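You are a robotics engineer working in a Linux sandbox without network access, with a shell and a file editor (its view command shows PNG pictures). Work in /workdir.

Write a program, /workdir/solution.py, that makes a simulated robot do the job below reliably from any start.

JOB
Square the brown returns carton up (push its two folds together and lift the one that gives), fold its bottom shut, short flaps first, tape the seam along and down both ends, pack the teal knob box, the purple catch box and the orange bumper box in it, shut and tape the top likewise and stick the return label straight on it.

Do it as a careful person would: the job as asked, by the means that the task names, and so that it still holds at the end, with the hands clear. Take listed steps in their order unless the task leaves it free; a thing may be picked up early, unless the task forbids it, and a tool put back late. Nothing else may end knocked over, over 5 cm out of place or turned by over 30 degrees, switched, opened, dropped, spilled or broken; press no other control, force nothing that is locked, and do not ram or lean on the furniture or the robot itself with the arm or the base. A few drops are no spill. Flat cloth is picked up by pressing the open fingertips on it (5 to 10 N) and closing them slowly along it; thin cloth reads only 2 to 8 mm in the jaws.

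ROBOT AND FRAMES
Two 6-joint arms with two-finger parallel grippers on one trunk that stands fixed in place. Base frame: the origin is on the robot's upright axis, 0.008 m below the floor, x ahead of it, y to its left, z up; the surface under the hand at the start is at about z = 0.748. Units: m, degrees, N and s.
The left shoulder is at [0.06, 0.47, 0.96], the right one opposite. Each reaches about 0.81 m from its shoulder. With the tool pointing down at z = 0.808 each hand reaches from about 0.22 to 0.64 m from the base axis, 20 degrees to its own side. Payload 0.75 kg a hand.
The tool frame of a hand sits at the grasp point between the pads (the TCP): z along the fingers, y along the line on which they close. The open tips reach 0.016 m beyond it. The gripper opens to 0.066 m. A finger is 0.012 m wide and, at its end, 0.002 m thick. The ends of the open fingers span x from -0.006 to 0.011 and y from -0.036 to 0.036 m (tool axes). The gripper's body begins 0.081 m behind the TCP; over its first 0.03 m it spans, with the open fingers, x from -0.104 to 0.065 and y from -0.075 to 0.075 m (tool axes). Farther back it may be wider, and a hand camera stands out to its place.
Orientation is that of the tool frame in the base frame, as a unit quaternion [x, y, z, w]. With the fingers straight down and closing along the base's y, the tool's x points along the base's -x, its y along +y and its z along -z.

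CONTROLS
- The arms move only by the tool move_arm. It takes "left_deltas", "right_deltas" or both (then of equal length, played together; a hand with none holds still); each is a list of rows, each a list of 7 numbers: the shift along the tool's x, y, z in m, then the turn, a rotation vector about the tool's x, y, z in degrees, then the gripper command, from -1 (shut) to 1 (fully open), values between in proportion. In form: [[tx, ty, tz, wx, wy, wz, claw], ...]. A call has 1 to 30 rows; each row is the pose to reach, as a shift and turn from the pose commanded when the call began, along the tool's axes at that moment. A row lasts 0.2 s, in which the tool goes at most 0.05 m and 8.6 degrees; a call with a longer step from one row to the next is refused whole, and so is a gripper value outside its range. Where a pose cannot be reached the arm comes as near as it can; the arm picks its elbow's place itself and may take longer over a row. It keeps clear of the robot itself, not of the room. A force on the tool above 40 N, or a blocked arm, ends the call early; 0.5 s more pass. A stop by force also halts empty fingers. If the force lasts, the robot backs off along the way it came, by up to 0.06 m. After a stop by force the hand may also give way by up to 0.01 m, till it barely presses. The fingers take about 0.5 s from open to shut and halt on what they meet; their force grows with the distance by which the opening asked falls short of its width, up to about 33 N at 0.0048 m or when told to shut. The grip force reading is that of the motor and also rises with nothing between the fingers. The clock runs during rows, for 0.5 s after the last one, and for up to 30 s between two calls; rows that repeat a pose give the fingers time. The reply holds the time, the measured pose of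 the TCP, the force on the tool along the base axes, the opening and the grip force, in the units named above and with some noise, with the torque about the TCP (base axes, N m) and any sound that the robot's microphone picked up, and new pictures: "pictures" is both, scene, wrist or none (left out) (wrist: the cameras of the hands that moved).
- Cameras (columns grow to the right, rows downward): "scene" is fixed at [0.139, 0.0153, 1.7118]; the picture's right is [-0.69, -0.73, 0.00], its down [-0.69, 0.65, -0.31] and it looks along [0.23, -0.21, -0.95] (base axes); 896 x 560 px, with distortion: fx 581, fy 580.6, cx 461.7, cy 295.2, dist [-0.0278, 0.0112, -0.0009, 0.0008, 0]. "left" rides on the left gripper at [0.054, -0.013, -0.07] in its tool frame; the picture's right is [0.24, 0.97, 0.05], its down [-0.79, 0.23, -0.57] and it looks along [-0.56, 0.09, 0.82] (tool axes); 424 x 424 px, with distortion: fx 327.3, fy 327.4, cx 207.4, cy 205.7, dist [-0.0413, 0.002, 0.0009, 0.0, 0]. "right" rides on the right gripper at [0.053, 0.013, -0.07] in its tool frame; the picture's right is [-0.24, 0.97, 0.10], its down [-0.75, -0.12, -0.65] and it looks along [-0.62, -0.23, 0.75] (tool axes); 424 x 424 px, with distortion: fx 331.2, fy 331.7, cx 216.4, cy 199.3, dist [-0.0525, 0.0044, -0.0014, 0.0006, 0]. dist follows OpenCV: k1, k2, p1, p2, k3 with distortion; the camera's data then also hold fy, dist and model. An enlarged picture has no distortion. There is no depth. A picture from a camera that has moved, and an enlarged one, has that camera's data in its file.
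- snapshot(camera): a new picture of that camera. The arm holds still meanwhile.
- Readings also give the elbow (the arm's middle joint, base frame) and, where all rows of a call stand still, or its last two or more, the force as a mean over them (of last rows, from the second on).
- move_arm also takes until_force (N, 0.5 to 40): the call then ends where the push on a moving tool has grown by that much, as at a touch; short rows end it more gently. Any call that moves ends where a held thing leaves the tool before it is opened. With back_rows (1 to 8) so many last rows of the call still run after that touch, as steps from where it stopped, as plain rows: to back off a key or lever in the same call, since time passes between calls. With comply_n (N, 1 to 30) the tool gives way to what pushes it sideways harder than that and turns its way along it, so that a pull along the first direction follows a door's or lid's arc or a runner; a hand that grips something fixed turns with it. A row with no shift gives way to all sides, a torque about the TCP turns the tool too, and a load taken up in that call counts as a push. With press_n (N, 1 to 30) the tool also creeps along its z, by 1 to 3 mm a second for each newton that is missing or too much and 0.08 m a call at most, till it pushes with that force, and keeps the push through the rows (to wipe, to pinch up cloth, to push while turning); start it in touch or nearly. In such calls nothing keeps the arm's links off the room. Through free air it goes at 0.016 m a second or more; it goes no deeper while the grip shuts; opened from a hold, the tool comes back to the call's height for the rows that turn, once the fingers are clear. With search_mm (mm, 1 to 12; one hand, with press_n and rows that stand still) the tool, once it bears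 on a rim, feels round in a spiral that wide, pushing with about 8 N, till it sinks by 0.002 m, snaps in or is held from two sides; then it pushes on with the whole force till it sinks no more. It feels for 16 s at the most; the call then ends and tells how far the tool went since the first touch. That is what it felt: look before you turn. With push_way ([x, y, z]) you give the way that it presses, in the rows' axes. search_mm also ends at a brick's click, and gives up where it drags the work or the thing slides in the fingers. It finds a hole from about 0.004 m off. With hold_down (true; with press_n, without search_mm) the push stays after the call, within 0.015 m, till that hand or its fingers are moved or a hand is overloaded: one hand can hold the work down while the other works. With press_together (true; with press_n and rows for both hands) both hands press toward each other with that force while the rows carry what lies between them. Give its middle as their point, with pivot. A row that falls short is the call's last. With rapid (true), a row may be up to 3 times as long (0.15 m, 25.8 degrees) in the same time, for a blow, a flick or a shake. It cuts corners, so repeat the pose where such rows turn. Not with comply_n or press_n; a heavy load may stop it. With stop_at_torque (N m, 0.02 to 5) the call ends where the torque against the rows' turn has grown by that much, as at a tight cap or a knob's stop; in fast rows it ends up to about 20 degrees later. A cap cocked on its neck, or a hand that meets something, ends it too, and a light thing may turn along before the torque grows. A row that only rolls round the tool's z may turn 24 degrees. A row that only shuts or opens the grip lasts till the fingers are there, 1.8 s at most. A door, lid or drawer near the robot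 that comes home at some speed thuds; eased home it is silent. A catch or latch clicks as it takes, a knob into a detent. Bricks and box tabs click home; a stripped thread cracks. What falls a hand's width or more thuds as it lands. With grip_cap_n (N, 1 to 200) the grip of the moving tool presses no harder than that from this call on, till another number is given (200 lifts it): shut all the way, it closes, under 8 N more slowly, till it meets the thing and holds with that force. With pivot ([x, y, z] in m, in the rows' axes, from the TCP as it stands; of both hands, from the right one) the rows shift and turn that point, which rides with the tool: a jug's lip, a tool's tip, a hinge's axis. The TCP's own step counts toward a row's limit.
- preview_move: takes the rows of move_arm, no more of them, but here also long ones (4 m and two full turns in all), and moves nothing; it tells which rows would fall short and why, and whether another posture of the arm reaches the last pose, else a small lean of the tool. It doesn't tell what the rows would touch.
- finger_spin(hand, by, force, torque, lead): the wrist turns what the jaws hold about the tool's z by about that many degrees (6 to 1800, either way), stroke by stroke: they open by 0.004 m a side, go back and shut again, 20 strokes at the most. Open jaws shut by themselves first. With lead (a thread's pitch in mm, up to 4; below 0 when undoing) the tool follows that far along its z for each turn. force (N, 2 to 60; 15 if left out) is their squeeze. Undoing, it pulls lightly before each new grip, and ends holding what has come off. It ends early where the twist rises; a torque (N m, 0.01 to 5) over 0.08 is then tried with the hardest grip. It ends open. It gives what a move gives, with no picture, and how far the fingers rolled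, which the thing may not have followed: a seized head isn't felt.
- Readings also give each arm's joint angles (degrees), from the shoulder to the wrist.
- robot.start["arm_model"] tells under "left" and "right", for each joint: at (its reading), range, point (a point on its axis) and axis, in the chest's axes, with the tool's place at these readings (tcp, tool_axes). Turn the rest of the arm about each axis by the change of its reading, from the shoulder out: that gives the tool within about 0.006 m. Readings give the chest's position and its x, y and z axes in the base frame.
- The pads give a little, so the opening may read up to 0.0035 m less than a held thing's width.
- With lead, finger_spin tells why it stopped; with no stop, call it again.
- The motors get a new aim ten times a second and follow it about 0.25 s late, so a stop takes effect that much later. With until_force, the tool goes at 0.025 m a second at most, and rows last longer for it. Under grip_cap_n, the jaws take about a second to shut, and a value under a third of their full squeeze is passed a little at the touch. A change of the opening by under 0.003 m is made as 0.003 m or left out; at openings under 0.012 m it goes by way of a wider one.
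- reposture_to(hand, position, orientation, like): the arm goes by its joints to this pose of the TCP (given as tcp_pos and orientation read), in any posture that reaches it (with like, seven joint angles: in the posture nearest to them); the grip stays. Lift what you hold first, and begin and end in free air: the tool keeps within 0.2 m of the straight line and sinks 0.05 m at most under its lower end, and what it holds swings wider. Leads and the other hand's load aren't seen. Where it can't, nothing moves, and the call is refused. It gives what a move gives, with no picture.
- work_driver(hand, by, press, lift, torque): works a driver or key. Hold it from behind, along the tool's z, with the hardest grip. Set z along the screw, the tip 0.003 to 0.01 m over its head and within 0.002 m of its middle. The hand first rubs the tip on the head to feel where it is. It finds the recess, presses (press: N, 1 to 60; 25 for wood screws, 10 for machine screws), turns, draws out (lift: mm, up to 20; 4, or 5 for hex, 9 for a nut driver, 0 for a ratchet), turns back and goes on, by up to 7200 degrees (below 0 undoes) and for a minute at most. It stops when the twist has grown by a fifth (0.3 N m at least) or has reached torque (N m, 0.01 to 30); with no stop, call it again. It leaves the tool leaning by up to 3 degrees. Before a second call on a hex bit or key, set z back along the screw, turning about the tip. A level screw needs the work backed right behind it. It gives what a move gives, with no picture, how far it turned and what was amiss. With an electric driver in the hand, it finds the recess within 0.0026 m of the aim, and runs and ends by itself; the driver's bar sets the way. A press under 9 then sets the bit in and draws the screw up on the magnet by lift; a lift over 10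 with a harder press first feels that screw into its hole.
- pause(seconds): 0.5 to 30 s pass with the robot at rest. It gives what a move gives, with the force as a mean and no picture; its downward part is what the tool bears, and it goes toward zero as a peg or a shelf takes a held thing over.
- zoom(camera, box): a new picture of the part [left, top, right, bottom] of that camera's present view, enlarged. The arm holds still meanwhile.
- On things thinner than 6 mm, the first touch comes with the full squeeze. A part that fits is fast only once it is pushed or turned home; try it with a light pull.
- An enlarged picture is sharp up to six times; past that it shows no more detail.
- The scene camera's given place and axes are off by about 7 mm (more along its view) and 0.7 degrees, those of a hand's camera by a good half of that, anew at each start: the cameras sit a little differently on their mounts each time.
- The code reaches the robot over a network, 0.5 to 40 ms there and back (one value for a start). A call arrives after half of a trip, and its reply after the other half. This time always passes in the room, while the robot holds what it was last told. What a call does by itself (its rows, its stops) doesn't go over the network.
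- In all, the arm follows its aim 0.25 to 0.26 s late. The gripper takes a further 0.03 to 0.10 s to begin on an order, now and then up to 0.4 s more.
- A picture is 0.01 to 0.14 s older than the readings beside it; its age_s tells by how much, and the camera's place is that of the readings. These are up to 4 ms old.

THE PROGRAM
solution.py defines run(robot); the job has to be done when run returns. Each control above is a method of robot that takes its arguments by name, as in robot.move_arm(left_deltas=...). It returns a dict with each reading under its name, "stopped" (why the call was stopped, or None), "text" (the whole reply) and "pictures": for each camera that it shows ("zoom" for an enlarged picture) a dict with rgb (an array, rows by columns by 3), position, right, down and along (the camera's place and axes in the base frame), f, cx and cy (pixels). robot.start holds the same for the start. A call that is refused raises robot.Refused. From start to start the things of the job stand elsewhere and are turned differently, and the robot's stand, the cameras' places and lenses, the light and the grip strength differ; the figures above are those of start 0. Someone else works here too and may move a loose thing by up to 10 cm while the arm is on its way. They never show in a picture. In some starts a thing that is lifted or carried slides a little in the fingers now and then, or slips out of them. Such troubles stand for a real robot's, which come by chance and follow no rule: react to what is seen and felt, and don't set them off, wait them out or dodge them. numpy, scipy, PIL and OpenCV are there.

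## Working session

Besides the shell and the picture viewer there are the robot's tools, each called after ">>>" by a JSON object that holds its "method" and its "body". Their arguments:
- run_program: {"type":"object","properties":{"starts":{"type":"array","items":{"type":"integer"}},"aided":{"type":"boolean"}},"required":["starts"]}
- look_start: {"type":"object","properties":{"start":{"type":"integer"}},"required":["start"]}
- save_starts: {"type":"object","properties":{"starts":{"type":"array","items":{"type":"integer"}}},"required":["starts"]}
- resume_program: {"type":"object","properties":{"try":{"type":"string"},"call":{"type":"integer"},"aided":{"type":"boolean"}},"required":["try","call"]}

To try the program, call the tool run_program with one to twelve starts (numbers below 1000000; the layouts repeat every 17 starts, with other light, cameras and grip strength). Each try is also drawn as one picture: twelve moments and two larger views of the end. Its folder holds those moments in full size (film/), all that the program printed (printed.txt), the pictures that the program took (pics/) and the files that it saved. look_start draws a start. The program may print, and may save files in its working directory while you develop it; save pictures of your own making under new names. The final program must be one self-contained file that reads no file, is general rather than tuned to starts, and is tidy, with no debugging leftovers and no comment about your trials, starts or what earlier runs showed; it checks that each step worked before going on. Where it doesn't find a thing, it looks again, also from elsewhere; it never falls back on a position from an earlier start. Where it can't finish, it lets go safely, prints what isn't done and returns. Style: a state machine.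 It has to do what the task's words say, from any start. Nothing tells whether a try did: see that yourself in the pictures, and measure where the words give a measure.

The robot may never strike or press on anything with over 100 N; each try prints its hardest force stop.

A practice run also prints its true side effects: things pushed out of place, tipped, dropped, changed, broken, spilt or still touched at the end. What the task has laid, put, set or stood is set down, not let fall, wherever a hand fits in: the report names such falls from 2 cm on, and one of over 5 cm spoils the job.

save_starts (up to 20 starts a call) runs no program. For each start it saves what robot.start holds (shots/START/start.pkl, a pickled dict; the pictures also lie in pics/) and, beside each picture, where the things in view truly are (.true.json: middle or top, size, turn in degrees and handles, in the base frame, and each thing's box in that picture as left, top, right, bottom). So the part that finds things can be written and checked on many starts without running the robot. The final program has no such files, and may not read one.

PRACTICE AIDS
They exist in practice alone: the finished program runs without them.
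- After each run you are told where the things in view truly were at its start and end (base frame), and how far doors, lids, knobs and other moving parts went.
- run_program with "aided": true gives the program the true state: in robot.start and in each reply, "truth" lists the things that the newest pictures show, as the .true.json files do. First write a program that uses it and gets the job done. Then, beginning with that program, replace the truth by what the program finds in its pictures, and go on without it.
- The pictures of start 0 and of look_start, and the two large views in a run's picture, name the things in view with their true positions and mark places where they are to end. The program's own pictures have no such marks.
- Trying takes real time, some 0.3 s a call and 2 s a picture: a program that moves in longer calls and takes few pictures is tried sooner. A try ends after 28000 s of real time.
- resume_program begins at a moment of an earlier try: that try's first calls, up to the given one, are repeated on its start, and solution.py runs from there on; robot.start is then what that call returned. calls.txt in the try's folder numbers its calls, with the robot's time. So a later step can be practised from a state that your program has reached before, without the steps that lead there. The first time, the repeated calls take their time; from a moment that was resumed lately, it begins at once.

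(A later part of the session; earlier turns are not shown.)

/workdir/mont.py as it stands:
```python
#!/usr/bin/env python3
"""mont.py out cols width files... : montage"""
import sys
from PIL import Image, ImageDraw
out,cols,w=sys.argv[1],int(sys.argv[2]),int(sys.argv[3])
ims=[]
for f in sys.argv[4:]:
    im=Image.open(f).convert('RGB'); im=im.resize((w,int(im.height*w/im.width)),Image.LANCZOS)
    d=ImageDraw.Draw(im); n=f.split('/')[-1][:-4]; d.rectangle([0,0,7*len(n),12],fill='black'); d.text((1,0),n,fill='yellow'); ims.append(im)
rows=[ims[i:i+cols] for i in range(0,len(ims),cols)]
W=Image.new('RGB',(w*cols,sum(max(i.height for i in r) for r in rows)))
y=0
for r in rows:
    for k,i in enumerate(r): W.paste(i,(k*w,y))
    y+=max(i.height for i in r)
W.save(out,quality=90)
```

View /workdir/v/ends0.jpg

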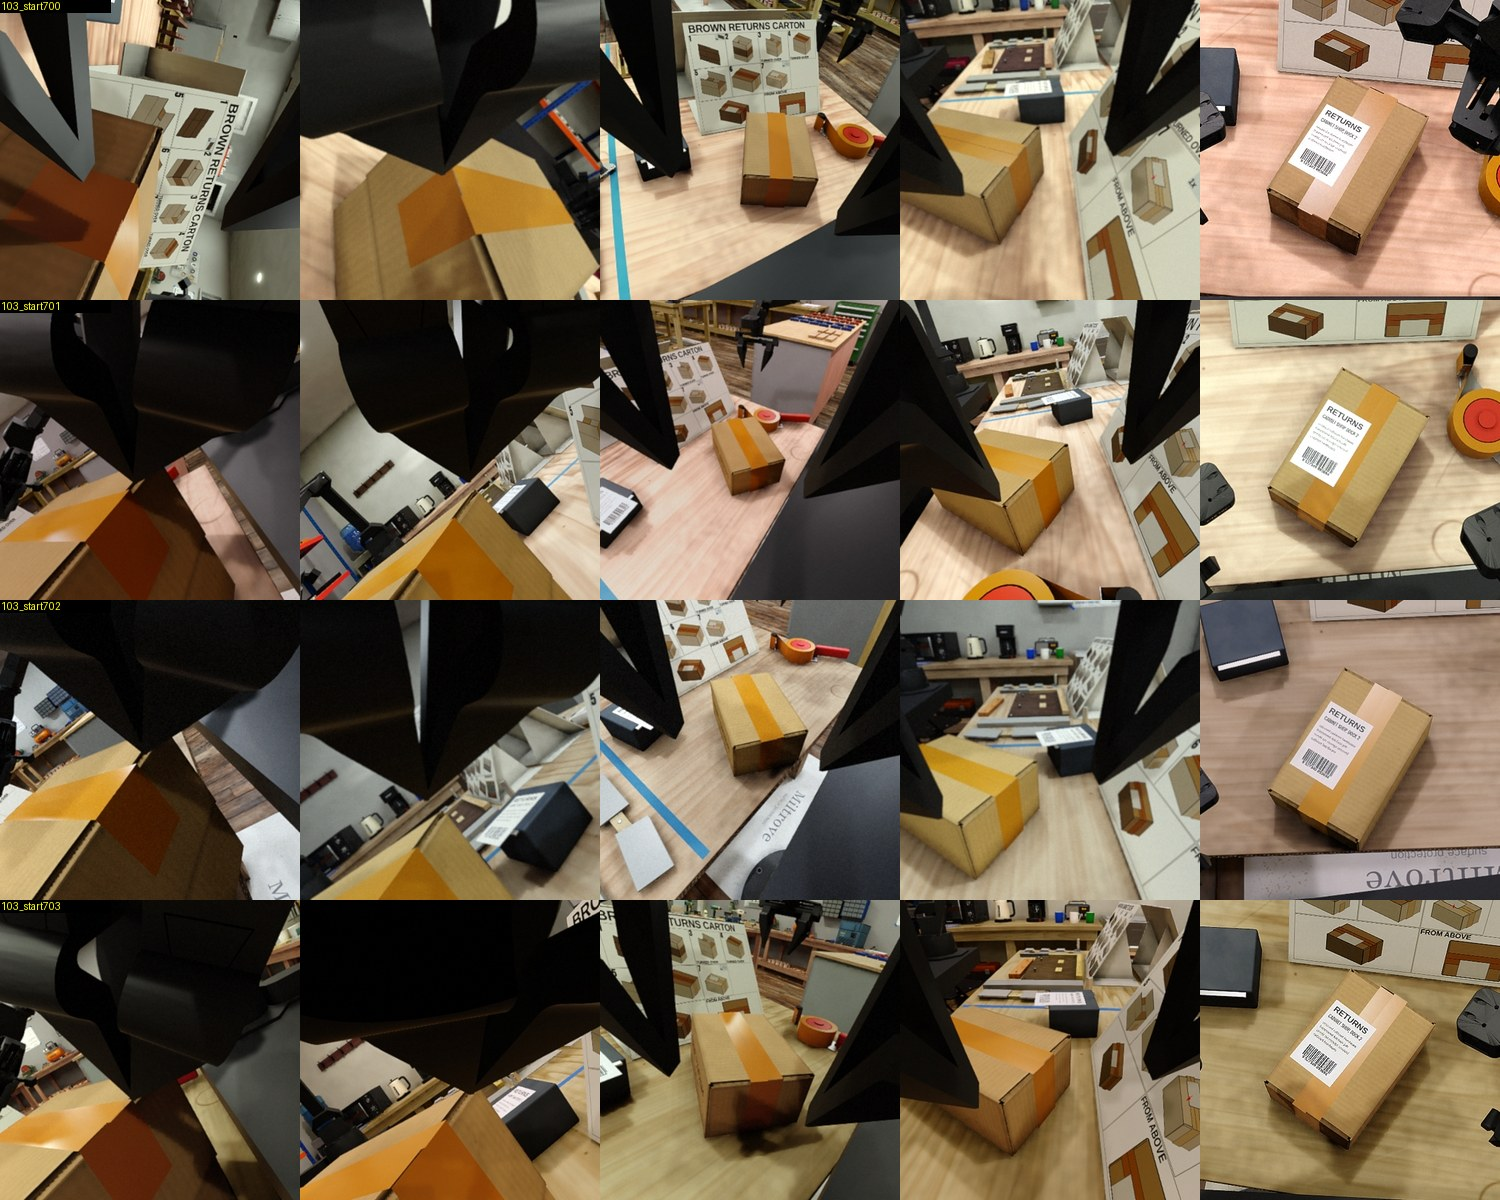

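View /workdir/v/ends1.jpg

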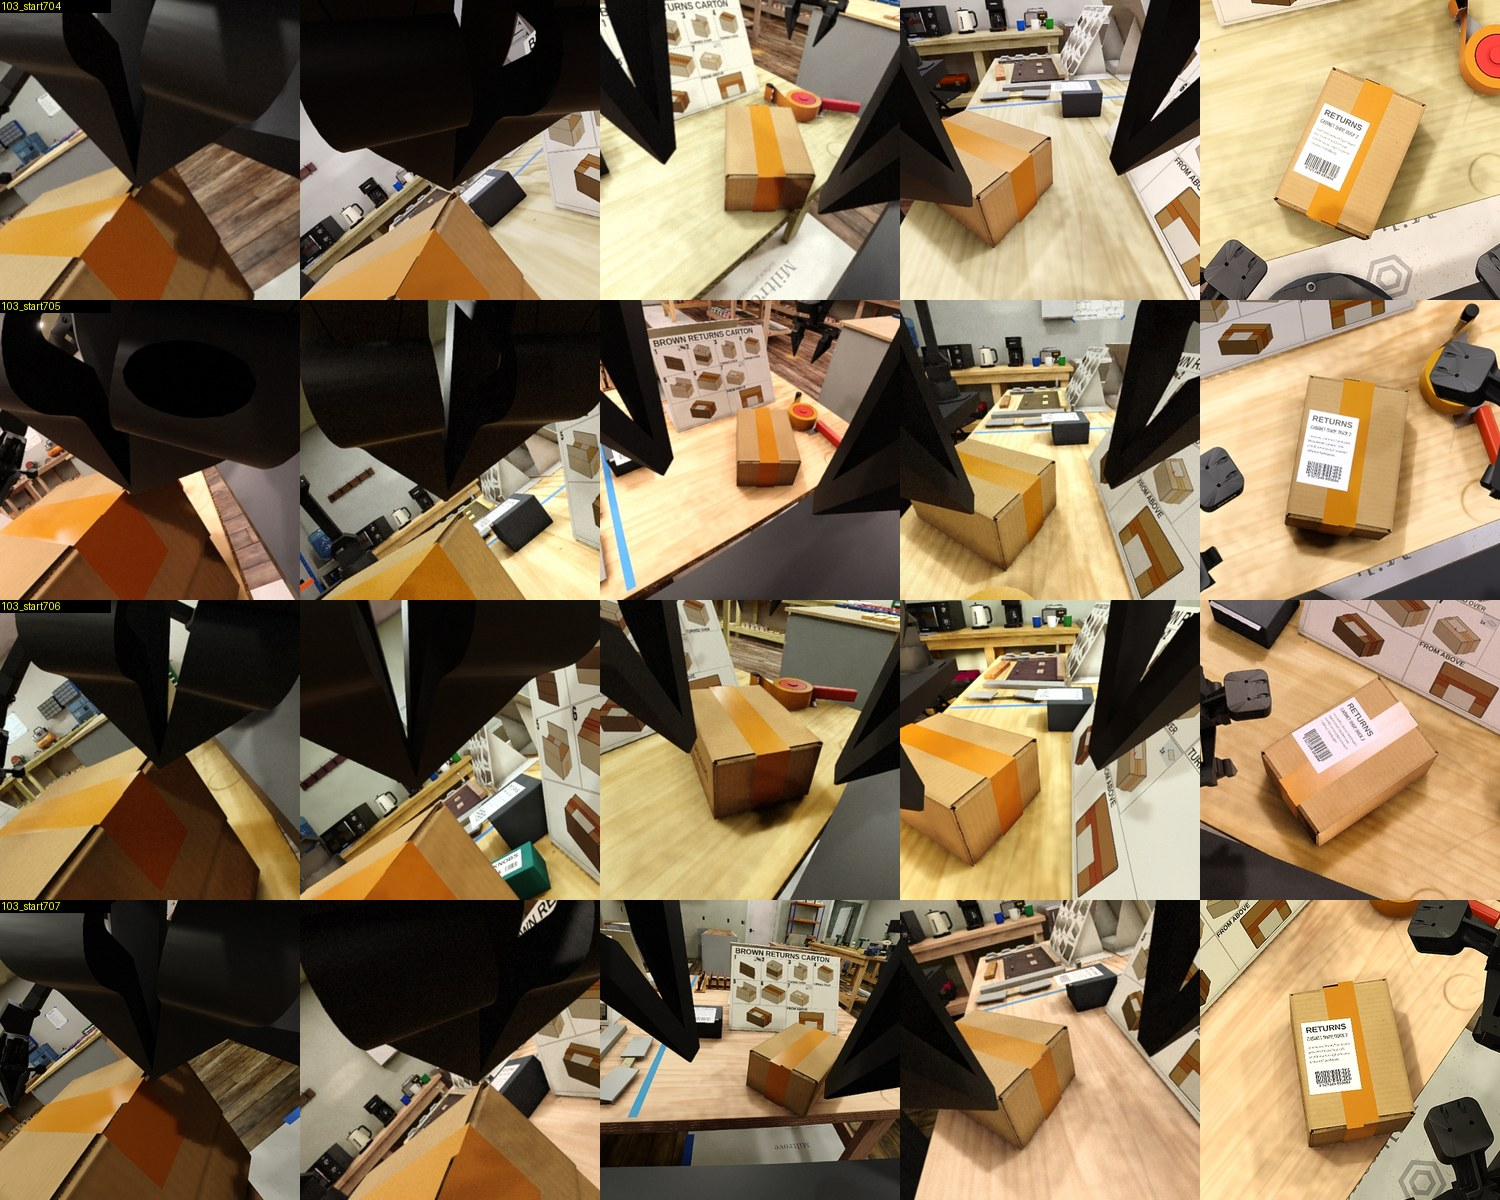

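View /workdir/v/ends2.jpg

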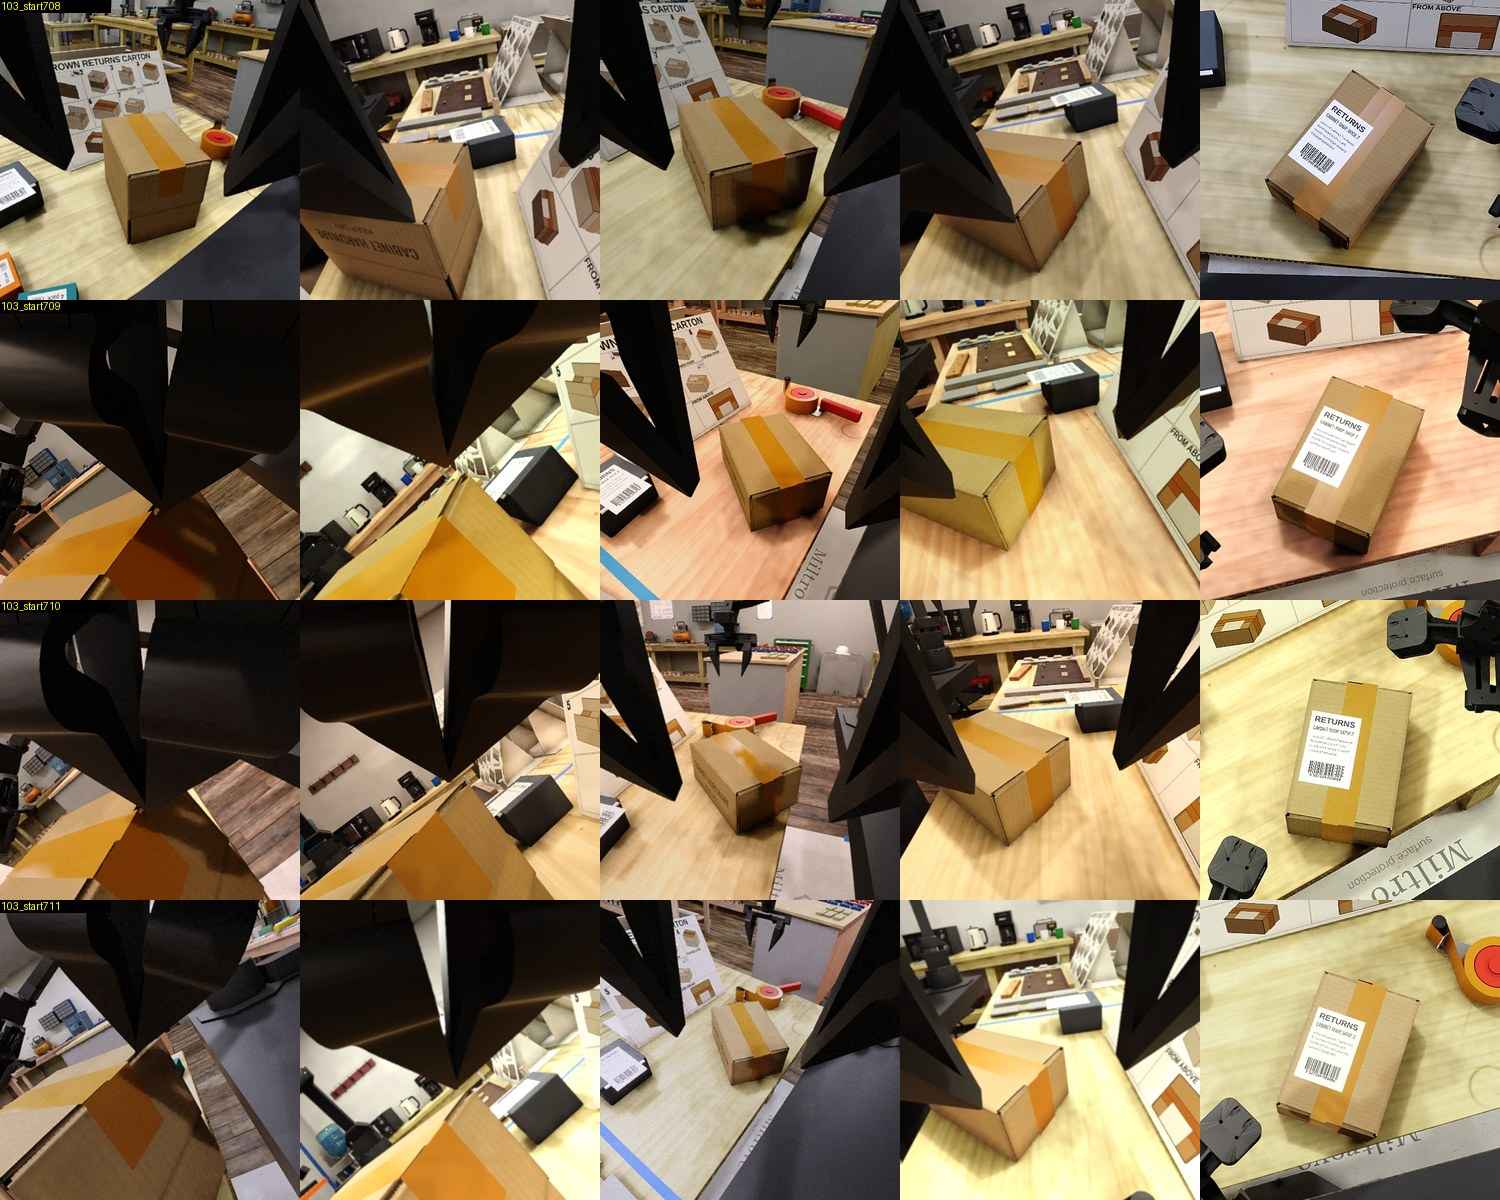

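```bash
cd /workdir && python3 ed.py pop_open place_to_open drag_flat opening_room; grep -n "^def \|^class \|^[A-Z_]* =" src/p7_carton.py; head -5 runs/103_start707/calls.txt | cut -c1-200; ls runs/103_start707/pics/*.png | sed 's/.*\///' | sort -n | head -150 | tr '\n' ' '
```

```text
def pop_open(bench, higher):
    """Pushes the two folds together and lifts the right one until the carton stands nearly square.

    The right fingertips must meet their fold at just its height, or by so much `higher`.
    """
    mover = bench.mover
    name = CARTON if CARTON in bench.things else FLAT

    def corner():
        return bench.things[name].corner if name == CARTON else FLAT_CORNER

    def plan():
        ways, ease = best_squeeze(mover, bench.things[name].params, corner())
        LOG("  ease", ease)
        require(ease > -0.2 or name == CARTON, "the hands have no room at the carton's folds")
        return ways

    def go(speed, part):
        mover.go(speed, **{hand: path[part] for hand, path in paths.items()})
        TRACE(mover, bench, True)

    paths = bench.approach(name, plan)
    bench.rivals = [Carton(LYING, np.r_[bench.things[name].params[:4], 88, 0, 0, 0, 0])]
    height = paths[RIGHT][3].place[2] + higher
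    for _ in range(4):
        go(0.07, slice(1, 3))
        go(0.02, slice(3, 4))
        miss = mover.true_pose(RIGHT)[0][2] - height
        LOG("  miss", miss)
        if abs(miss) < 0.0008:
            break
        paths[RIGHT][2:5] = [waypoint._replace(place=waypoint.place - 0.8 * miss * Z) for waypoint in paths[RIGHT][2:5]]
        go(0.04, slice(2, 3))
    inward = unit(paths[RIGHT][4].force)
    slack = (mover.error(RIGHT) @ inward) * inward
    paths[RIGHT][4:8] = [waypoint._replace(place=waypoint.place + slack) for waypoint in paths[RIGHT][4:8]]
    paths[LEFT][4:] = [waypoint._replace(place=waypoint.place + mover.error(LEFT)) for waypoint in paths[LEFT][4:]]
    nearer = []
    for index, speed in enumerate((0.04, 0.006, 0.012, 0.03), 4):
        go(speed, slice(index, index + 1))
        nearer.append(mover.closing_in())
        LOG("  push", mover.push(RIGHT), nearer[-1])
        if corner() < STIFF_CORNER and (mover.push(RIGHT) < 0.25 or nearer[-1] < nearer[0] - 0.005):
            leave_folds(mover, paths)
            raise Setback("the carton has not opened")
    bench.note(CARTON, bench.rivals.pop())
    go(0.05, slice(8, None))
    LOG("  push", mover.push(RIGHT))

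def place_to_open(bench):
    """The flat carton's parameters at the nearest place where both hands get at its folds."""
    params = bench.things[FLAT].params

    def at(slab, by):
        return [placed(slab, *pose_of(slid(params, by)))]

    def slide_ease(by):
        rooms = [bench.room(at(SHEET, share * by), FIXTURES) for share in (0, 0.5, 1)]
        free = params[0] + by[0] > bench.edge + 0.09 and min(rooms) >= min(rooms[0], 0.006)
        return 1 if free or not by.any() else -9

    def reach_ease(by):
        low, high = folds(slid(params, by), FLAT_CORNER)
        return min(low[0] - 0.2, high[0] - 0.26) / 0.2

    def lean_ease(by):
        return min(bench.room(at(LEFT_OF_SHEET, by), FIXTURES) / 0.01 - 0.7,
                   bench.room(at(FAR_LEFT_OF_SHEET, by), FIXTURES) / 0.15 + 0.55)

    def pinch_ease(by):
        tube, standing = (Carton(posture, np.r_[slid(params, by)[:4], 90, 0, 0, 0, 0])
                          for posture in (LYING, BOTTOM_UP))
        return easiest(PINCH_STYLES[::3], lambda style: bench.mover.ease(
            style[0], pinch_path(tube, standing, *style[1:])[:4], (FLAT, *BOXES)))[1] + 0.3

    shifts = [length * heading(way) for length in (0.015, 0.03, 0.05, 0.07, 0.1, 0.13) for way in range(270, -90, -20)]
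    return slid(params, easiest(
        [NOUGHT] + shifts, reach_ease, slide_ease, lean_ease,
        lambda by: best_squeeze(bench.mover, slid(params, by), FLAT_CORNER, BOXES)[1],
        lambda by: bench.box_ease(opening_room(bench.mover, slid(params, by))), pinch_ease)[0])

def drag_flat(bench, goal):
    """The open right fingertips press on the flat carton and slide it."""
    mover, flat = bench.mover, bench.things[FLAT]

    def plan():
        origin, axes = flat.pose
        place = origin + axes @ vec(HALF_WIDTH, 0, FOLD_HEIGHT + BOARD)
        paths = (drag_path(Waypoint(place, aim(bearing(RIGHT, place), pitch), OPEN, -8 * Z), pose_of(goal)[0] - origin)
                 for pitch in (80, 90, 100, 65))
        return {RIGHT: easiest(paths, lambda path: mover.ease(RIGHT, path, (FLAT, TABLE)))[0]}

    mover.go(0.06, **bench.approach(FLAT, plan))
    flat.params = goal
    bench.note(FLAT)

def opening_room(mover, params):
    """The space on the table that must be free of boxes for the carton to be opened at a place."""
    paths, ease = best_squeeze(mover, params, FLAT_CORNER)
    free_paths, free_ease = best_squeeze(mover, params, FLAT_CORNER, BOXES)
    origin, axes = pose_of(params)
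    room = [placed(slab, origin, axes) for slab in (SHEET, LEFT_OF_SHEET)]
    for hand, path in (paths if ease >= min(free_ease, 0.4) else free_paths).items():
        balls = zip(*arm_balls(hand, inverse(hand, path[3].place, path[3].axes), path[3].claw))
        room += [Slab(centre, axes, np.full(3, radius))
                 for centre, radius in balls if centre[2] - radius < origin[2] + 0.05]
    return room

3:SHEET = Slab(HALF_WIDTH * X, np.eye(3), vec(HALF_WIDTH + HALF_LENGTH, HALF_HEIGHT + FLAP, 0.015))
7:FLAT_CORNER = 2
8:STIFF_CORNER = 25  # from a wider one the carton gives too easily for the hands to feel it
10:SQUEEZE = [(2, 3), (2, 19), (6, 21), (14, 23), (30, 13), (45, 9), (60, 7), (72, 6), (80, 6)]
11:OVERFOLD = [(82, 6, 17), (95, 4, 16), (105, 2.5, 12), (115, 2, 9), (125, 2, 7), (136, 2.5, 6)]
12:EASE_OFF = [(120, 2, 2), (105, 1.5, 1), (88, 0, 0)]
14:SQUEEZE_STYLES = {LEFT: list(itertools.product((0, 0.015, -0.015), (0, 15), (52, 56, 45))),
16:CRAMPED_STYLES = {LEFT: [(0, 0, 62), (-0.02, 0, 62)], RIGHT: [(-0.02, 0, 78)]}
19:def folds(params, corner):
26:def slid(params, by):
30:def squeeze_path(hand, params, start, offset, swing, pitch):
51:def best_squeeze(mover, params, corner, ignore=()):
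63:def opening_room(mover, params):
76:def place_to_open(bench):
109:def drag_path(down, by):
117:def drag_flat(bench, goal):
133:def leave_folds(mover, paths):
144:def pop_open(bench, higher):
194:def bend_creases_on(bench):
219:WALL_STYLES = {LEFT: [(azimuth, pitch, sense) for pitch in (50, 30, 15) for azimuth in (-60, -85, -40)
223:TURNING_STYLES = {LEFT: [None], RIGHT: WALL_STYLES[RIGHT]}
224:PINCH_STYLES = [(hand, slant, sense, on_way) for hand, slants in ((RIGHT, (15, 25, 0, 40, 52)), (LEFT, (-55, -40)))
226:SWING_OUT = 0.035  # how far the foot of a carton that is stood up may hang out to its left side
229:def pinch_path(carton, goal, slant, sense, on_way, side=LEFT_SIDE):
247:def best_pinch(mover, carton, goal, ignore=()):
255:def standing_ease(bench, carton):
263:def nearest_stand(bench, near, posture, yaws, room, *eases):
279:def next_stand(bench, goal):
293:def carry_by_flap(bench, goal):
311:def fingers_on(point, inward, wish, sense):
322:def on_wall(side, centre, yaw, force, azimuth, pitch, sense):
329:def in_and_out(path):
336:def sliding_path(hand, style, carton, goal, walls):
342:def turning_path(hand, style, carton):
363:def best_pair(mover, way, styles, *details, ignore=()):
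372:def best_slide(mover, carton, goal, ignore=()):
378:def next_stage(mover, carton, goal, ignore=()):
385:def better_slid(mover, carton, goal):
393:def sliding_room(carton, goal):
398:def turning_room(carton):
403:def turning_spot(bench, carton):
411:def carry_between(bench, paths, checks):
435:def slide(bench, goal):
443:def turn_over(bench):
455:LEVEL = 88  # a short flap that rests higher may jam the first long one
456:SPREADING_STYLES = {LEFT: [(azimuth, pitch) for pitch in (45, 35, 30) for azimuth in (0, -12)],
458:CREASED = {FAR_END: FOLDED, NEAR_END: 68}  # what is enough, as the near flap can be held down
461:def fold_path(carton, side, tilt, roll):
480:def crease_path(carton, side, lean):
491:def holding_path(carton):
497:def spreading_path(hand, style, carton):
509:def best_fold(mover, carton, side):
514:def fold_flap(bench, side):
543:def spread_flaps(bench):
553:def crease_flap(bench, side):
1 0.8 s reposture_to
2 1.5 s reposture_to
3 7.6 s move_arm
4 7.6 s snapshot
5 7.7 s snapshot
000_left.png 000_right.png 000_scene.png 005_left.png 006_right.png 009_left.png 010_right.png 014_left.png 015_right.png 018_left.png 019_right.png 022_left.png 023_right.png 025_left.png 026_right.png 029_left.png 030_right.png 032_zoom.png 033_zoom.png 034_zoom.png 038_zoom.png 039_left.png 050_zoom.png 051_left.png 055_zoom.png 056_right.png 062_zoom.png 063_left.png 064_right.png 066_zoom.png 067_left.png 068_right.png 095_zoom.png 096_left.png 098_right.png 101_zoom.png 102_left.png 103_right.png 125_zoom.png 126_left.png 127_right.png 130_zoom.png 131_left.png 132_right.png 147_zoom.png 148_left.png 149_right.png 152_zoom.png 153_left.png 154_right.png 169_zoom.png 170_left.png 171_right.png 174_zoom.png 175_left.png 176_right.png 194_zoom.png 195_left.png 196_right.png 199_zoom.png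 200_left.png 201_right.png 219_zoom.png 220_left.png 221_right.png 223_zoom.png 224_left.png 225_right.png 240_zoom.png 241_left.png 242_right.png 245_zoom.png 246_left.png 247_right.png 265_zoom.png 266_left.png 267_right.png 269_zoom.png 270_left.png 271_right.png 292_zoom.png 293_left.png 294_right.png 298_zoom.png 299_right.png 308_zoom.png 309_left.png 310_right.png 314_zoom.png 315_right.png 323_zoom.png 324_left.png 325_right.png 328_zoom.png 329_right.png 337_zoom.png 338_left.png 339_right.png 342_zoom.png 343_right.png 352_zoom.png 353_left.png 354_right.png 357_zoom.png 358_right.png 365_zoom.png 366_left.png 367_right.png 371_zoom.png 372_right.png 380_zoom.png 381_left.png 382_right.png 384_zoom.png 385_right.png 386_left.png 396_zoom.png 397_left.png 398_right.png 402_zoom.png 403_right.png 411_zoom.png 412_left.png 413_right.png 416_zoom.png 417_right.png 424_zoom.png 425_left.png 427_zoom.png 428_left.png 430_zoom.png 431_left.png 440_zoom.png 441_left.png 453_zoom.png 454_left.png 463_zoom.png 464_left.png 475_zoom.png 476_right.png 479_zoom.png 480_left.png 481_right.png 484_zoom.png 485_left.png 486_right.png 493_zoom.png 494_left.png 495_right.png 497_zoom.png 
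```

```bash
cd /workdir && sed -n 1,62p src/p7_carton.py; sed -n 133,143p src/p7_carton.py; sed -n 194,218p src/p7_carton.py; sed -n 50,295p runs/103_start707/calls.txt | awk '{printf "%s:%s:%s ", $1,$2,substr($4,1,4)}'; P=runs/103_start707/pics; python3 mont.py v/a.jpg 4 400 $P/066_zoom.png $P/068_right.png $P/095_zoom.png $P/098_right.png $P/101_zoom.png $P/103_right.png $P/125_zoom.png $P/127_right.png $P/147_zoom.png $P/169_zoom.png $P/194_zoom.png $P/219_zoom.png $P/240_zoom.png $P/245_zoom.png $P/265_zoom.png $P/269_zoom.png
```

```text
# ---------------------------------------------------------------- opening the carton

SHEET = Slab(HALF_WIDTH * X, np.eye(3), vec(HALF_WIDTH + HALF_LENGTH, HALF_HEIGHT + FLAP, 0.015))
# Where the left wall leans out while the creases are bent on: at the least, and with room to spare.
LEFT_OF_SHEET, FAR_LEFT_OF_SHEET = (Slab(-HALF_LENGTH * X, np.eye(3), vec(out, HALF_HEIGHT + FLAP, 0.045))
                                    for out in (0.046, 0.085))
FLAT_CORNER = 2
STIFF_CORNER = 25  # from a wider one the carton gives too easily for the hands to feel it
# Corner angles with the force between the folds; then with the push on the upper fold, along and down.
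SQUEEZE = [(2, 3), (2, 19), (6, 21), (14, 23), (30, 13), (45, 9), (60, 7), (72, 6), (80, 6)]
OVERFOLD = [(82, 6, 17), (95, 4, 16), (105, 2.5, 12), (115, 2, 9), (125, 2, 7), (136, 2.5, 6)]
EASE_OFF = [(120, 2, 2), (105, 1.5, 1), (88, 0, 0)]
# Where along its fold a hand pushes, its swing and its pitch; the cramped styles slip more easily.
SQUEEZE_STYLES = {LEFT: list(itertools.product((0, 0.015, -0.015), (0, 15), (52, 56, 45))),
                  RIGHT: list(itertools.product((0, 0.015, -0.01), (0,), (62, 70, 78)))}
CRAMPED_STYLES = {LEFT: [(0, 0, 62), (-0.02, 0, 62)], RIGHT: [(-0.02, 0, 78)]}


def folds(params, corner):
    """The lying carton's low left fold and its right one, at a corner angle."""
    origin, axes = pose_of(params)
    low = origin + axes @ vec(-HALF_LENGTH, 0, BOARD)
    return low, low + 2 * axes @ vec(HALF_LENGTH + HALF_WIDTH * cos(corner), 0, HALF_WIDTH * sin(corner))


def slid(params, by):
    return np.r_[params[:2] + by[:2], params[2:]]


def squeeze_path(hand, params, start, offset, swing, pitch):
    """Down beside a fold, then against it and along with it as the carton opens from a corner angle."""
    along, across = heading(params[2]), heading(params[2] + 90)
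    reach = np.linalg.norm((folds(params, start)[1] - SHOULDER[RIGHT])[:2])
    most = min(MOST_LAG * JOINT_STIFFNESS[0] / reach ** 2, np.interp(start, *zip(*SQUEEZE[3:])))
    path = []
    for corner, force in SQUEEZE:
        corner = max(corner, start)
        low, high = folds(params, corner)
        push = min(force, most) * unit(high - low)
        if hand == LEFT:
            place = low + offset * across - (0.006 + BOARD * sin(corner)) * along - 0.0025 * Z
            path.append(Waypoint(place, aim(params[2] + swing, pitch, -90), SHUT,
                                 0.35 * push * (1, 1, 0) - min(1.5 * force, 7) * Z))
        else:
            axes = aim(params[2] + 180 + swing, np.interp(corner, (10, 80), (pitch, 74)))
            path.append(Waypoint(high + offset * across + 0.003 * axes[:, 0], axes, -0.4, -push))
    beside = moved(path[0], 0.006 * along if hand == RIGHT else 0.003 * Z - 0.001 * along)
    return [moved(beside, 0.1 * Z), moved(beside, 0.03 * Z), beside] + path


def best_squeeze(mover, params, corner, ignore=()):
    """Paths for both hands with the flat carton at a place, and how easy they are."""
    paths, eases = {}, {}
    for hand in HANDS:
        path = functools.partial(squeeze_path, hand, params, corner)
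        best, eases[hand] = easiest(
            SQUEEZE_STYLES[hand] + CRAMPED_STYLES[hand], lambda style: 0.35 if style in CRAMPED_STYLES[hand] else 1,
            lambda style: mover.ease(hand, path(*style)[2::3], (FLAT, CARTON, TABLE, *ignore)))
        paths[hand] = path(*best)
    return paths, min(eases.values())


def leave_folds(mover, paths):
    """Lets the carton down again and, if it is flat, holds it there while the left fingertips come out of its fold."""
    mover.go(0.03, **{hand: path[3:4] for hand, path in paths.items()})
    inward = unit(paths[RIGHT][3].force)
    if inward[2] > -0.05:
        press = moved(paths[RIGHT][3], 0.06 * inward + 0.004 * Z)._replace(force=-8 * Z)
        mover.go(0.05, right=[*(moved(paths[RIGHT][2], up * Z - 0.005 * inward) for up in (0, 0.02)),
                              moved(press, 0.02 * Z), press])
        mover.go(0.04, left=[moved(paths[LEFT][2], 0.01 * inward + up * Z) for up in (0, 0.02)])


def bend_creases_on(bench):
    """With the right fingers in the upper fold, bends the creases on so far that they spring back to square."""
    mover = bench.mover
    carton, start = bench.things[CARTON], mover.arms[RIGHT].waypoint

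    def held(corner, push, down):
        by = folds(carton.params, corner)[1] - folds(carton.params, SQUEEZE[-1][0])[1]
        return Waypoint(start.place + by, start.axes, start.claw, -push * carton.along - down * Z)

    mover.go(right=[held(*OVERFOLD[0])])
    mover.go(left=[moved(mover.arms[LEFT].waypoint, up * Z - back * carton.along)
                   for up, back in ((0.01, 0.004), (0.07, 0.03), (0.15, 0.14))])
    TRACE(mover, bench, True)
    for step in OVERFOLD[1:]:
        mover.go(0.05, right=[held(*step)])
        TRACE(mover, bench, step[0] in (105, 136))
    mover.wait(20)
    mover.go(0.05, right=[held(*step) for step in EASE_OFF])
    mover.shift(right=0.05 * Z + 0.02 * carton.along)
    bench.look(CARTON, step_back=True, corners=range(20, 110, 5))


# ---------------------------------------------------------------- carrying and turning it

SLIDE_FORCE, CLAMP_FORCE, CLAMP_OPENING = 6, 10, 0.056
50:120.6:zoom 51:120.6:snap 52:120.6:snap 53:122.5:move 54:122.5:zoom 55:122.5:snap 56:122.5:snap 57:125.1:move 58:126.5:move 59:127.8:move 60:129.7:move 61:131.0:move 62:133.5:move 63:136.1:move 64:138.6:move 65:140.7:move 66:144.5:move 67:146.6:move 68:149.9:move 69:151.4:move 70:152.8:move 71:154.1:move 72:155.4:move 73:156.7:move 74:177.2:paus 75:180.7:move 76:182.0:move 77:186.5:move 78:186.5:zoom 79:186.5:snap 80:186.5:snap 81:202.6:move 82:202.6:zoom 83:202.6:snap 84:202.6:snap 85:207.6:move 86:208.9:move 87:210.6:move 88:211.5:move 89:212.4:move 90:213.3:move 91:217.1:move 92:219.2:move 93:222.6:move 94:224.1:move 95:225.4:move 96:226.7:move 97:228.0:move 98:229.3:move 99:249.8:paus 100:253.3:move 101:254.7:move 102:258.9:move 103:258.9:zoom 104:258.9:snap 105:259.0:snap 106:267.1:move 107:267.1:zoom 108:267.1:snap 109:267.1:snap 110:272.2:move 111:273.6:move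 112:276.0:move 113:278.3:move 114:279.0:repo 115:280.0:move 116:281.3:move 117:282.0:repo 118:282.9:move 119:285.0:move 120:286.7:move 121:288.4:move 122:292.5:move 123:292.5:zoom 124:292.5:snap 125:292.5:snap 126:305.9:move 127:305.9:zoom 128:306.0:snap 129:306.0:snap 130:310.8:move 131:312.1:move 132:314.4:move 133:316.8:move 134:317.5:repo 135:318.4:move 136:319.7:move 137:320.4:repo 138:321.3:move 139:323.5:move 140:325.2:move 141:326.9:move 142:331.0:move 143:331.0:zoom 144:331.0:snap 145:331.0:snap 146:344.7:move 147:344.7:zoom 148:344.7:snap 149:344.8:snap 150:349.9:move 151:351.2:move 152:352.6:move 153:354.5:move 154:355.8:move 155:358.1:move 156:360.5:move 157:361.2:repo 158:362.1:move 159:363.4:move 160:364.1:repo 161:365.0:move 162:367.2:move 163:368.9:move 164:370.7:move 165:374.8:move 166:374.8:zoom 167:374.8:snap 168:374.8:snap 169:387.9:move 170:387.9:zoom 171:387.9:snap 172:387.9:snap 173:392.8:move 174:394.1:move 175:395.4:move 176:397.4:move 177:398.7:move 178:401.0:move 179:403.3:move 180:404.1:repo 181:405.0:move 182:406.3:move 183:407.0:repo 184:407.9:move 185:410.1:move 186:411.8:move 187:413.5:move 188:417.5:move 189:417.5:zoom 190:417.5:snap 191:417.6:snap 192:431.0:move 193:431.0:zoom 194:431.0:snap 195:431.1:snap 196:436.0:move 197:437.3:move 198:439.6:move 199:442.0:move 200:442.7:repo 201:443.6:move 202:444.9:move 203:445.7:repo 204:446.6:move 205:448.7:move 206:450.4:move 207:452.1:move 208:456.2:move 209:456.2:zoom 210:456.2:snap 211:456.2:snap 212:469.3:move 213:469.3:zoom 214:469.3:snap 215:469.3:snap 216:474.3:move 217:475.6:move 218:477.0:move 219:478.9:move 220:480.2:move 221:482.5:move 222:484.9:move 223:485.6:repo 224:486.5:move 225:487.8:move 226:488.5:repo 227:489.4:move 228:491.6:move 229:493.3:move 230:495.0:move 231:499.0:move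 232:499.0:zoom 233:499.0:snap 234:499.1:snap 235:512.1:move 236:512.1:zoom 237:512.1:snap 238:512.1:snap 239:517.0:move 240:518.4:move 241:520.7:move 242:521.6:move 243:523.7:move 244:526.1:move 245:529.8:move 246:531.9:move 247:535.2:move 248:536.8:move 249:538.1:move 250:539.4:move 251:540.7:move 252:542.0:move 253:562.5:paus 254:566.0:move 255:567.4:move 256:571.6:move 257:571.6:zoom 258:571.6:snap 259:571.6:snap 260:587.5:move 261:592.5:move 262:592.5:zoom 263:592.5:snap 264:596.0:move 265:597.5:move 266:599.1:move 267:605.6:move 268:608.3:move 269:610.7:move 270:611.8:move 271:616.1:move 272:616.1:zoom 273:616.2:snap 274:616.2:snap 275:622.1:move 276:628.3:move 277:628.3:zoom 278:628.3:snap 279:631.7:move 280:633.2:move 281:634.7:move 282:638.6:move 283:641.0:move 284:642.1:move 285:646.3:move 286:646.3:zoom 287:646.4:snap 288:646.4:snap 289:652.4:move 290:657.5:move 291:657.5:zoom 292:657.5:snap 293:660.4:move 294:662.7:move 295:664.8:move 
```

View /workdir/v/a.jpg

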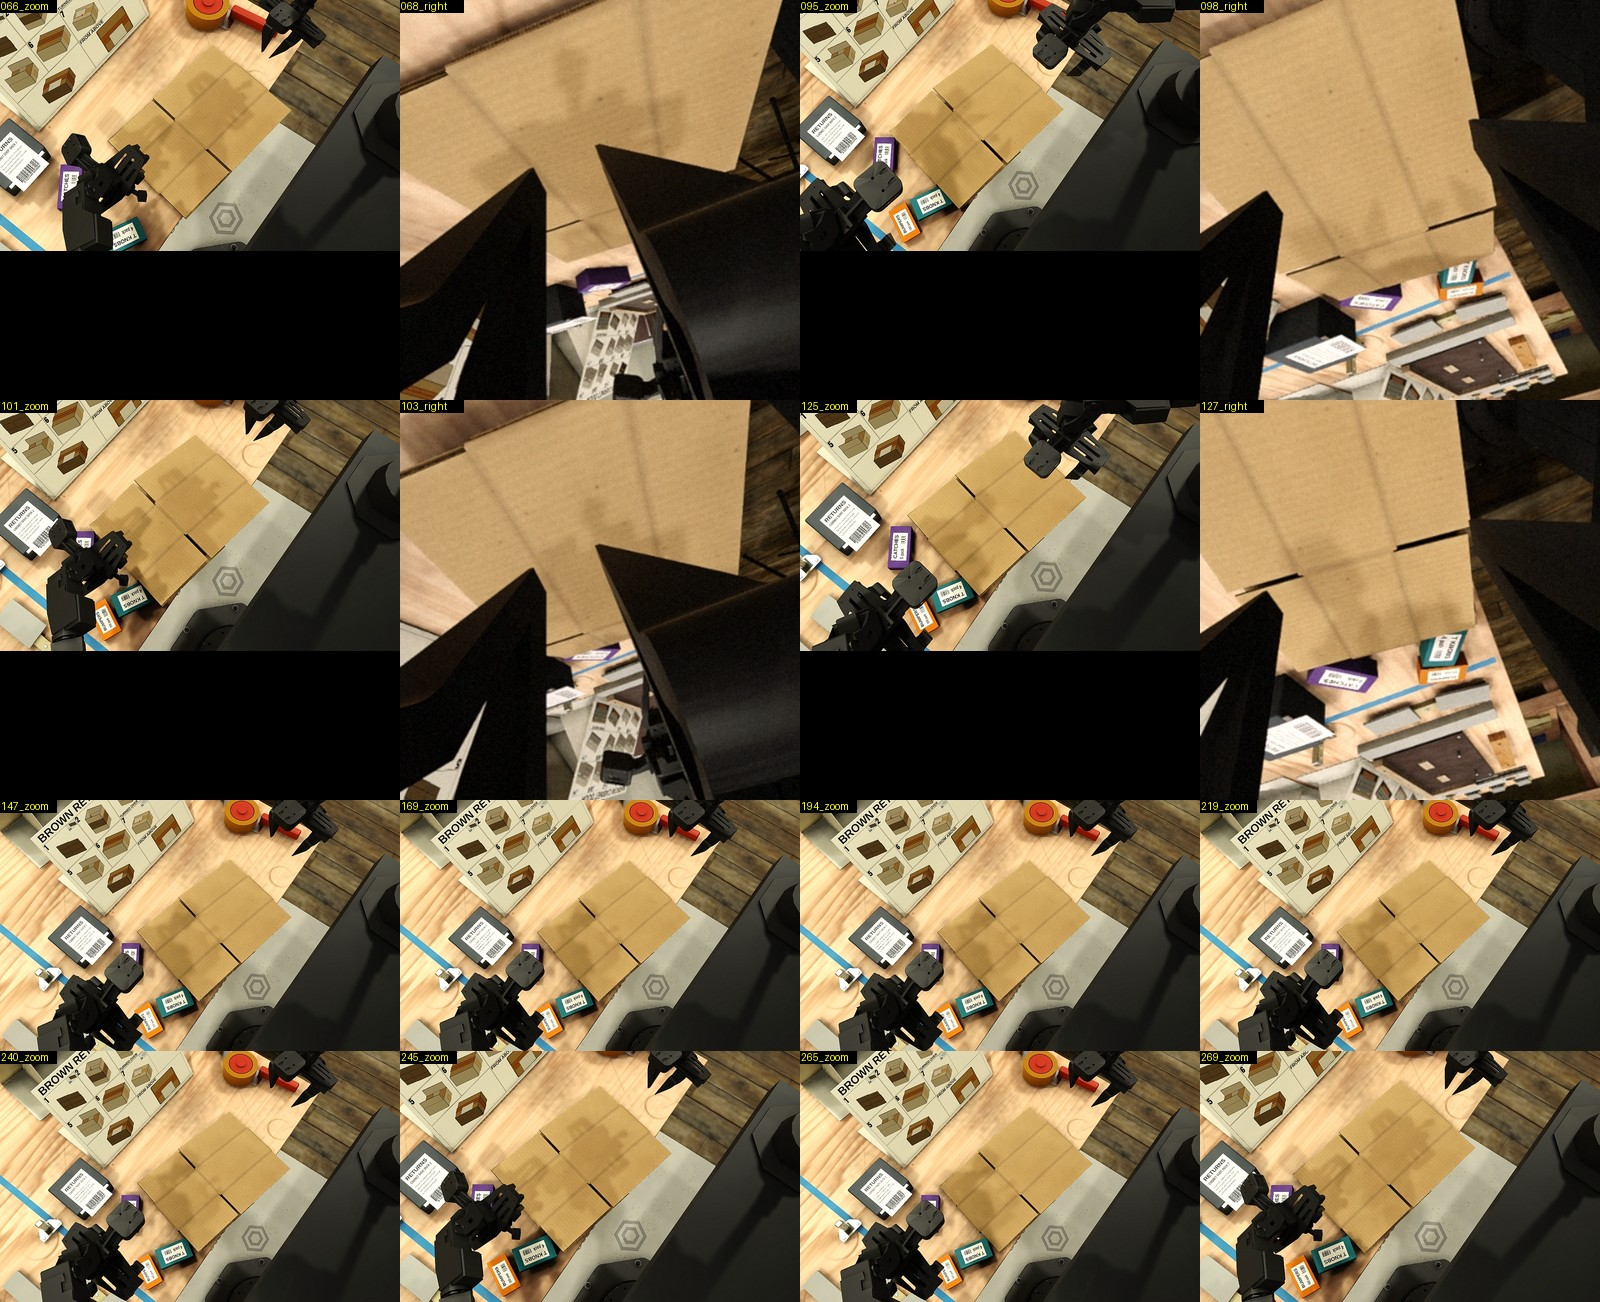

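```bash
cd /workdir && ls runs/103_start707/film; cat build.sh; cat src/harness.py | head -90
```

```text
00_0s.png
01_41s.png
02_121s.png
03_187s.png
04_281s.png
05_410s.png
06_663s.png
07_919s.png
08_1200s.png
09_1406s.png
10_1646s.png
11_1914s.png
#!/bin/bash
# build.sh STOPSTATE [state.pkl] [extra.py] -> solution.py (dev)
cd /workdir; cat src/p?_*.py src/p9?_*.py src/harness.py > solution.py
python3 -c "
import sys,zlib,base64
print('STATE =', repr(base64.b64encode(zlib.compress(open(sys.argv[1],'rb').read()))) if len(sys.argv)>1 and sys.argv[1]!='-' else None)" $2 >> solution.py
echo "STOP = '$1'" >> solution.py
cat exp/dev.py $3 >> solution.py; python3 -m py_compile solution.py


# ======== DEV HARNESS
import pickle, time, json, traceback, base64, zlib, io
np.set_printoptions(precision=3, suppress=True, linewidth=220)
_log = open('log.txt', 'w'); _T = {'t': 0, 'n': 0, 'truth': {}, 'views': 0, 'w0': time.time()}
def LOG(*a):
    _log.write(f"[{_T['n']} {_T['t']:.0f}] " + ' '.join(f'{x:.3g}' if isinstance(x, (float, np.floating)) else '(' + ' '.join(f'{v:.3f}' if abs(v) < 2 and v else f'{v:.0f}' for v in x.ravel()) + ')' if isinstance(x, np.ndarray) else str(x) for x in a) + (TELL(a) if a[0] in ('carton', 'find', 'T') else '') + '\n'); _log.flush()
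def TELL(a):
    T = _T['truth']; o = []
    if a[0] == 'find':
        t = T.get({FLAT: 'c', GUN: 'red tape gun'}.get(a[1], a[1]))
        return f" | {t['centre']} {t['yaw']}" if t else ''
    for k, t in T.items():
        if 'now' in t and k[:2] == 'c ' and abs(t['now']) > 1.5 and 'back wall' not in k and 'right wall' not in k: o.append(''.join(w[0] for w in k.split()[1:3]).upper() + f"={t['now']:.0f}")
        elif k == 'c': o.append(f"{t['centre']} y{t['yaw']} t{t['tilt']}")
    return ' | ' + ' '.join(sorted(o)) if o else ''
def TRACE(mover, bench, shot=False, at=None):
    e = [((mover.true_pose(h)[0] - mover.arms[h].pose[0]) * 1000).round() + 0.0 for h in HANDS]
    if shot: bench.eyes.scene((mover.true_pose(LEFT)[0] + mover.true_pose(RIGHT)[0]) / 2 if at is None else at, 0.25)
    g, c, o = _T['truth'].get('red tape gun'), _T['truth'].get('c'), []
    if shot and g and c and mover.arms[RIGHT].cargo.name == GUN:
        k = bench.things[CARTON]; yaw = k.yaw + wrap(c['yaw'] - k.yaw, 180); al, ac = heading(yaw), heading(yaw + 90)
        mid = c['centre'] + ac * 0.0768 * np.sign((k.centre - c['centre']) @ ac) + 0.0525 * Z
        u = unit(vec(*g['centre']) - g['handles'][0]); v = unit(np.cross(u, ac)); rol = g['centre'] + 0.1295 * u - 0.0755 * v - mid
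        p, ax = mover.true_pose(RIGHT); nom = (p + ax @ HELD_GUN.nose - k.top()) @ k.axes; tr = vec(rol @ al, rol @ ac, rol[2])
        o = ['ROL', str((tr * 1000).round().astype(int).tolist()).replace(' ', ''), 'd', str(((tr - nom) * 1000).round().astype(int).tolist()).replace(' ', ''), f"lean{math.degrees(math.atan2(u @ al, -u[2])) - 10.4:.0f} t{g['tilt']} w{mover.opening(RIGHT) * 1000:.1f} g{mover.reading['right_grasp_force']:.0f}"]
    LOG('T' if shot else 't', *[str(x.astype(int).tolist()).replace(' ','') for x in e], *o)
class Spy:
    def __init__(s, r):
        s._r = r; s.Refused = r.Refused; s.start = r.start; s.note(r.start)
    def note(s, r):
        _T['t'] = r.get('time_s', _T['t'])
        if r.get('truth'): _T['truth'] = {**_T['truth'], **{t['name'].replace('brown returns carton', 'c').strip(): t for t in r['truth']}}
        if 'left_tcp_pos' in r:
            with open('readings.txt', 'a') as f: f.write(json.dumps([_T['n']] + [r.get(h + k) for h in HANDS for k in ('_tcp_pos', '_force', '_gripper_width')], default=list) + '\n')
        ex = {k: v for k, v in r.items() if not k.startswith(('left_', 'right_', 'chest')) and 'allow' not in k and 'taken' not in k and 'times;' not in k and k not in ('text', 'pictures', 'truth', 'time_s', 'arm_model', 'stops so far') and v is not None}
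        if ex: LOG('  !!', ex)
        return r
    def __getattr__(s, name):
        def call(**k):
            _T['n'] += 1
            if name in ('move_arm', 'pause'): _T['truth'] = {}
            return s.note(getattr(s._r, name)(**k))
        return call
def DUMP(tag, views, **extra):
    out = []
    for v in views:
        d = dict(v.__dict__); d['fields'] = {}; d['rgb'] = cv2.imencode('.png', v.rgb)[1]; out.append(d)
    if 'others' in extra: extra['others'] = [tuple(s) for s in extra['others']]
    pickle.dump((out, extra), open(f"look_{_T['n']:03d}_{tag}.pkl", 'wb'))
_view = Eyes.view
def _view2(s, *a):
    v = _view(s, *a); v.truth = _T['truth']; return v
Eyes.view = _view2
class _P(pickle.Pickler):
    def persistent_id(s, o):
        if isinstance(o, Spy): return ('robot',)
        if o is EMPTY: return ('g', 'EMPTY')
        if isinstance(o, type) and globals().get(o.__name__) is o: return ('g', o.__name__)
        if isinstance(o, Thing): return ('thing', o.name, o.params, getattr(o, 'face', None))
        if isinstance(o, np.ndarray) and (o.dtype == np.uint8 or o.dtype == np.float32 and o.size > 10000): return ('img', o.shape)
class _U(pickle.Unpickler):
    def persistent_load(s, k):
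        if k[0] == 'robot': return s.robot
        if k[0] == 'g': return globals()[k[1]]
        if k[0] == 'img': return np.zeros(k[1], np.uint8)
        t = things_of_the_job()[k[1]]; t.params = k[2]; k[3:] and k[3] and t.rest_on(k[3]); return t
def SAVE(tag, obj):
    with open(f"state_{_T['n']:03d}.pkl", 'wb') as f: _P(f).dump((_T['n'], tag, obj))
    LOG('==== STATE', tag)
def RESTORE(robot):
    u = _U(io.BytesIO(zlib.decompress(base64.b64decode(STATE)))); u.robot = robot; _T['n'], tag, obj = u.load(); return tag, obj
_S = []
def SPOT(*a):
    if a: return _S.append(float(a[0]))
    o = _S.copy(); _S.clear(); return o
_play = Mover.play
def _play2(s, steps, *a, **k):
    _play(s, steps, *a, **k)
    if 'left_moment' in s.reading:
        with open('kp.txt', 'a') as f:
            for h in steps:
                p, ax = s.arms[h].sent; qr = s.read_joints(h)
                f.write(json.dumps([h, nearest(inverse(h, p + TIPS_PAST_TCP * ax[:, 2], ax), qr), qr, s.reading[h + '_force'], s.reading[h + '_moment'], _T['n']], default=list) + '\n')
Mover.play = _play2
```

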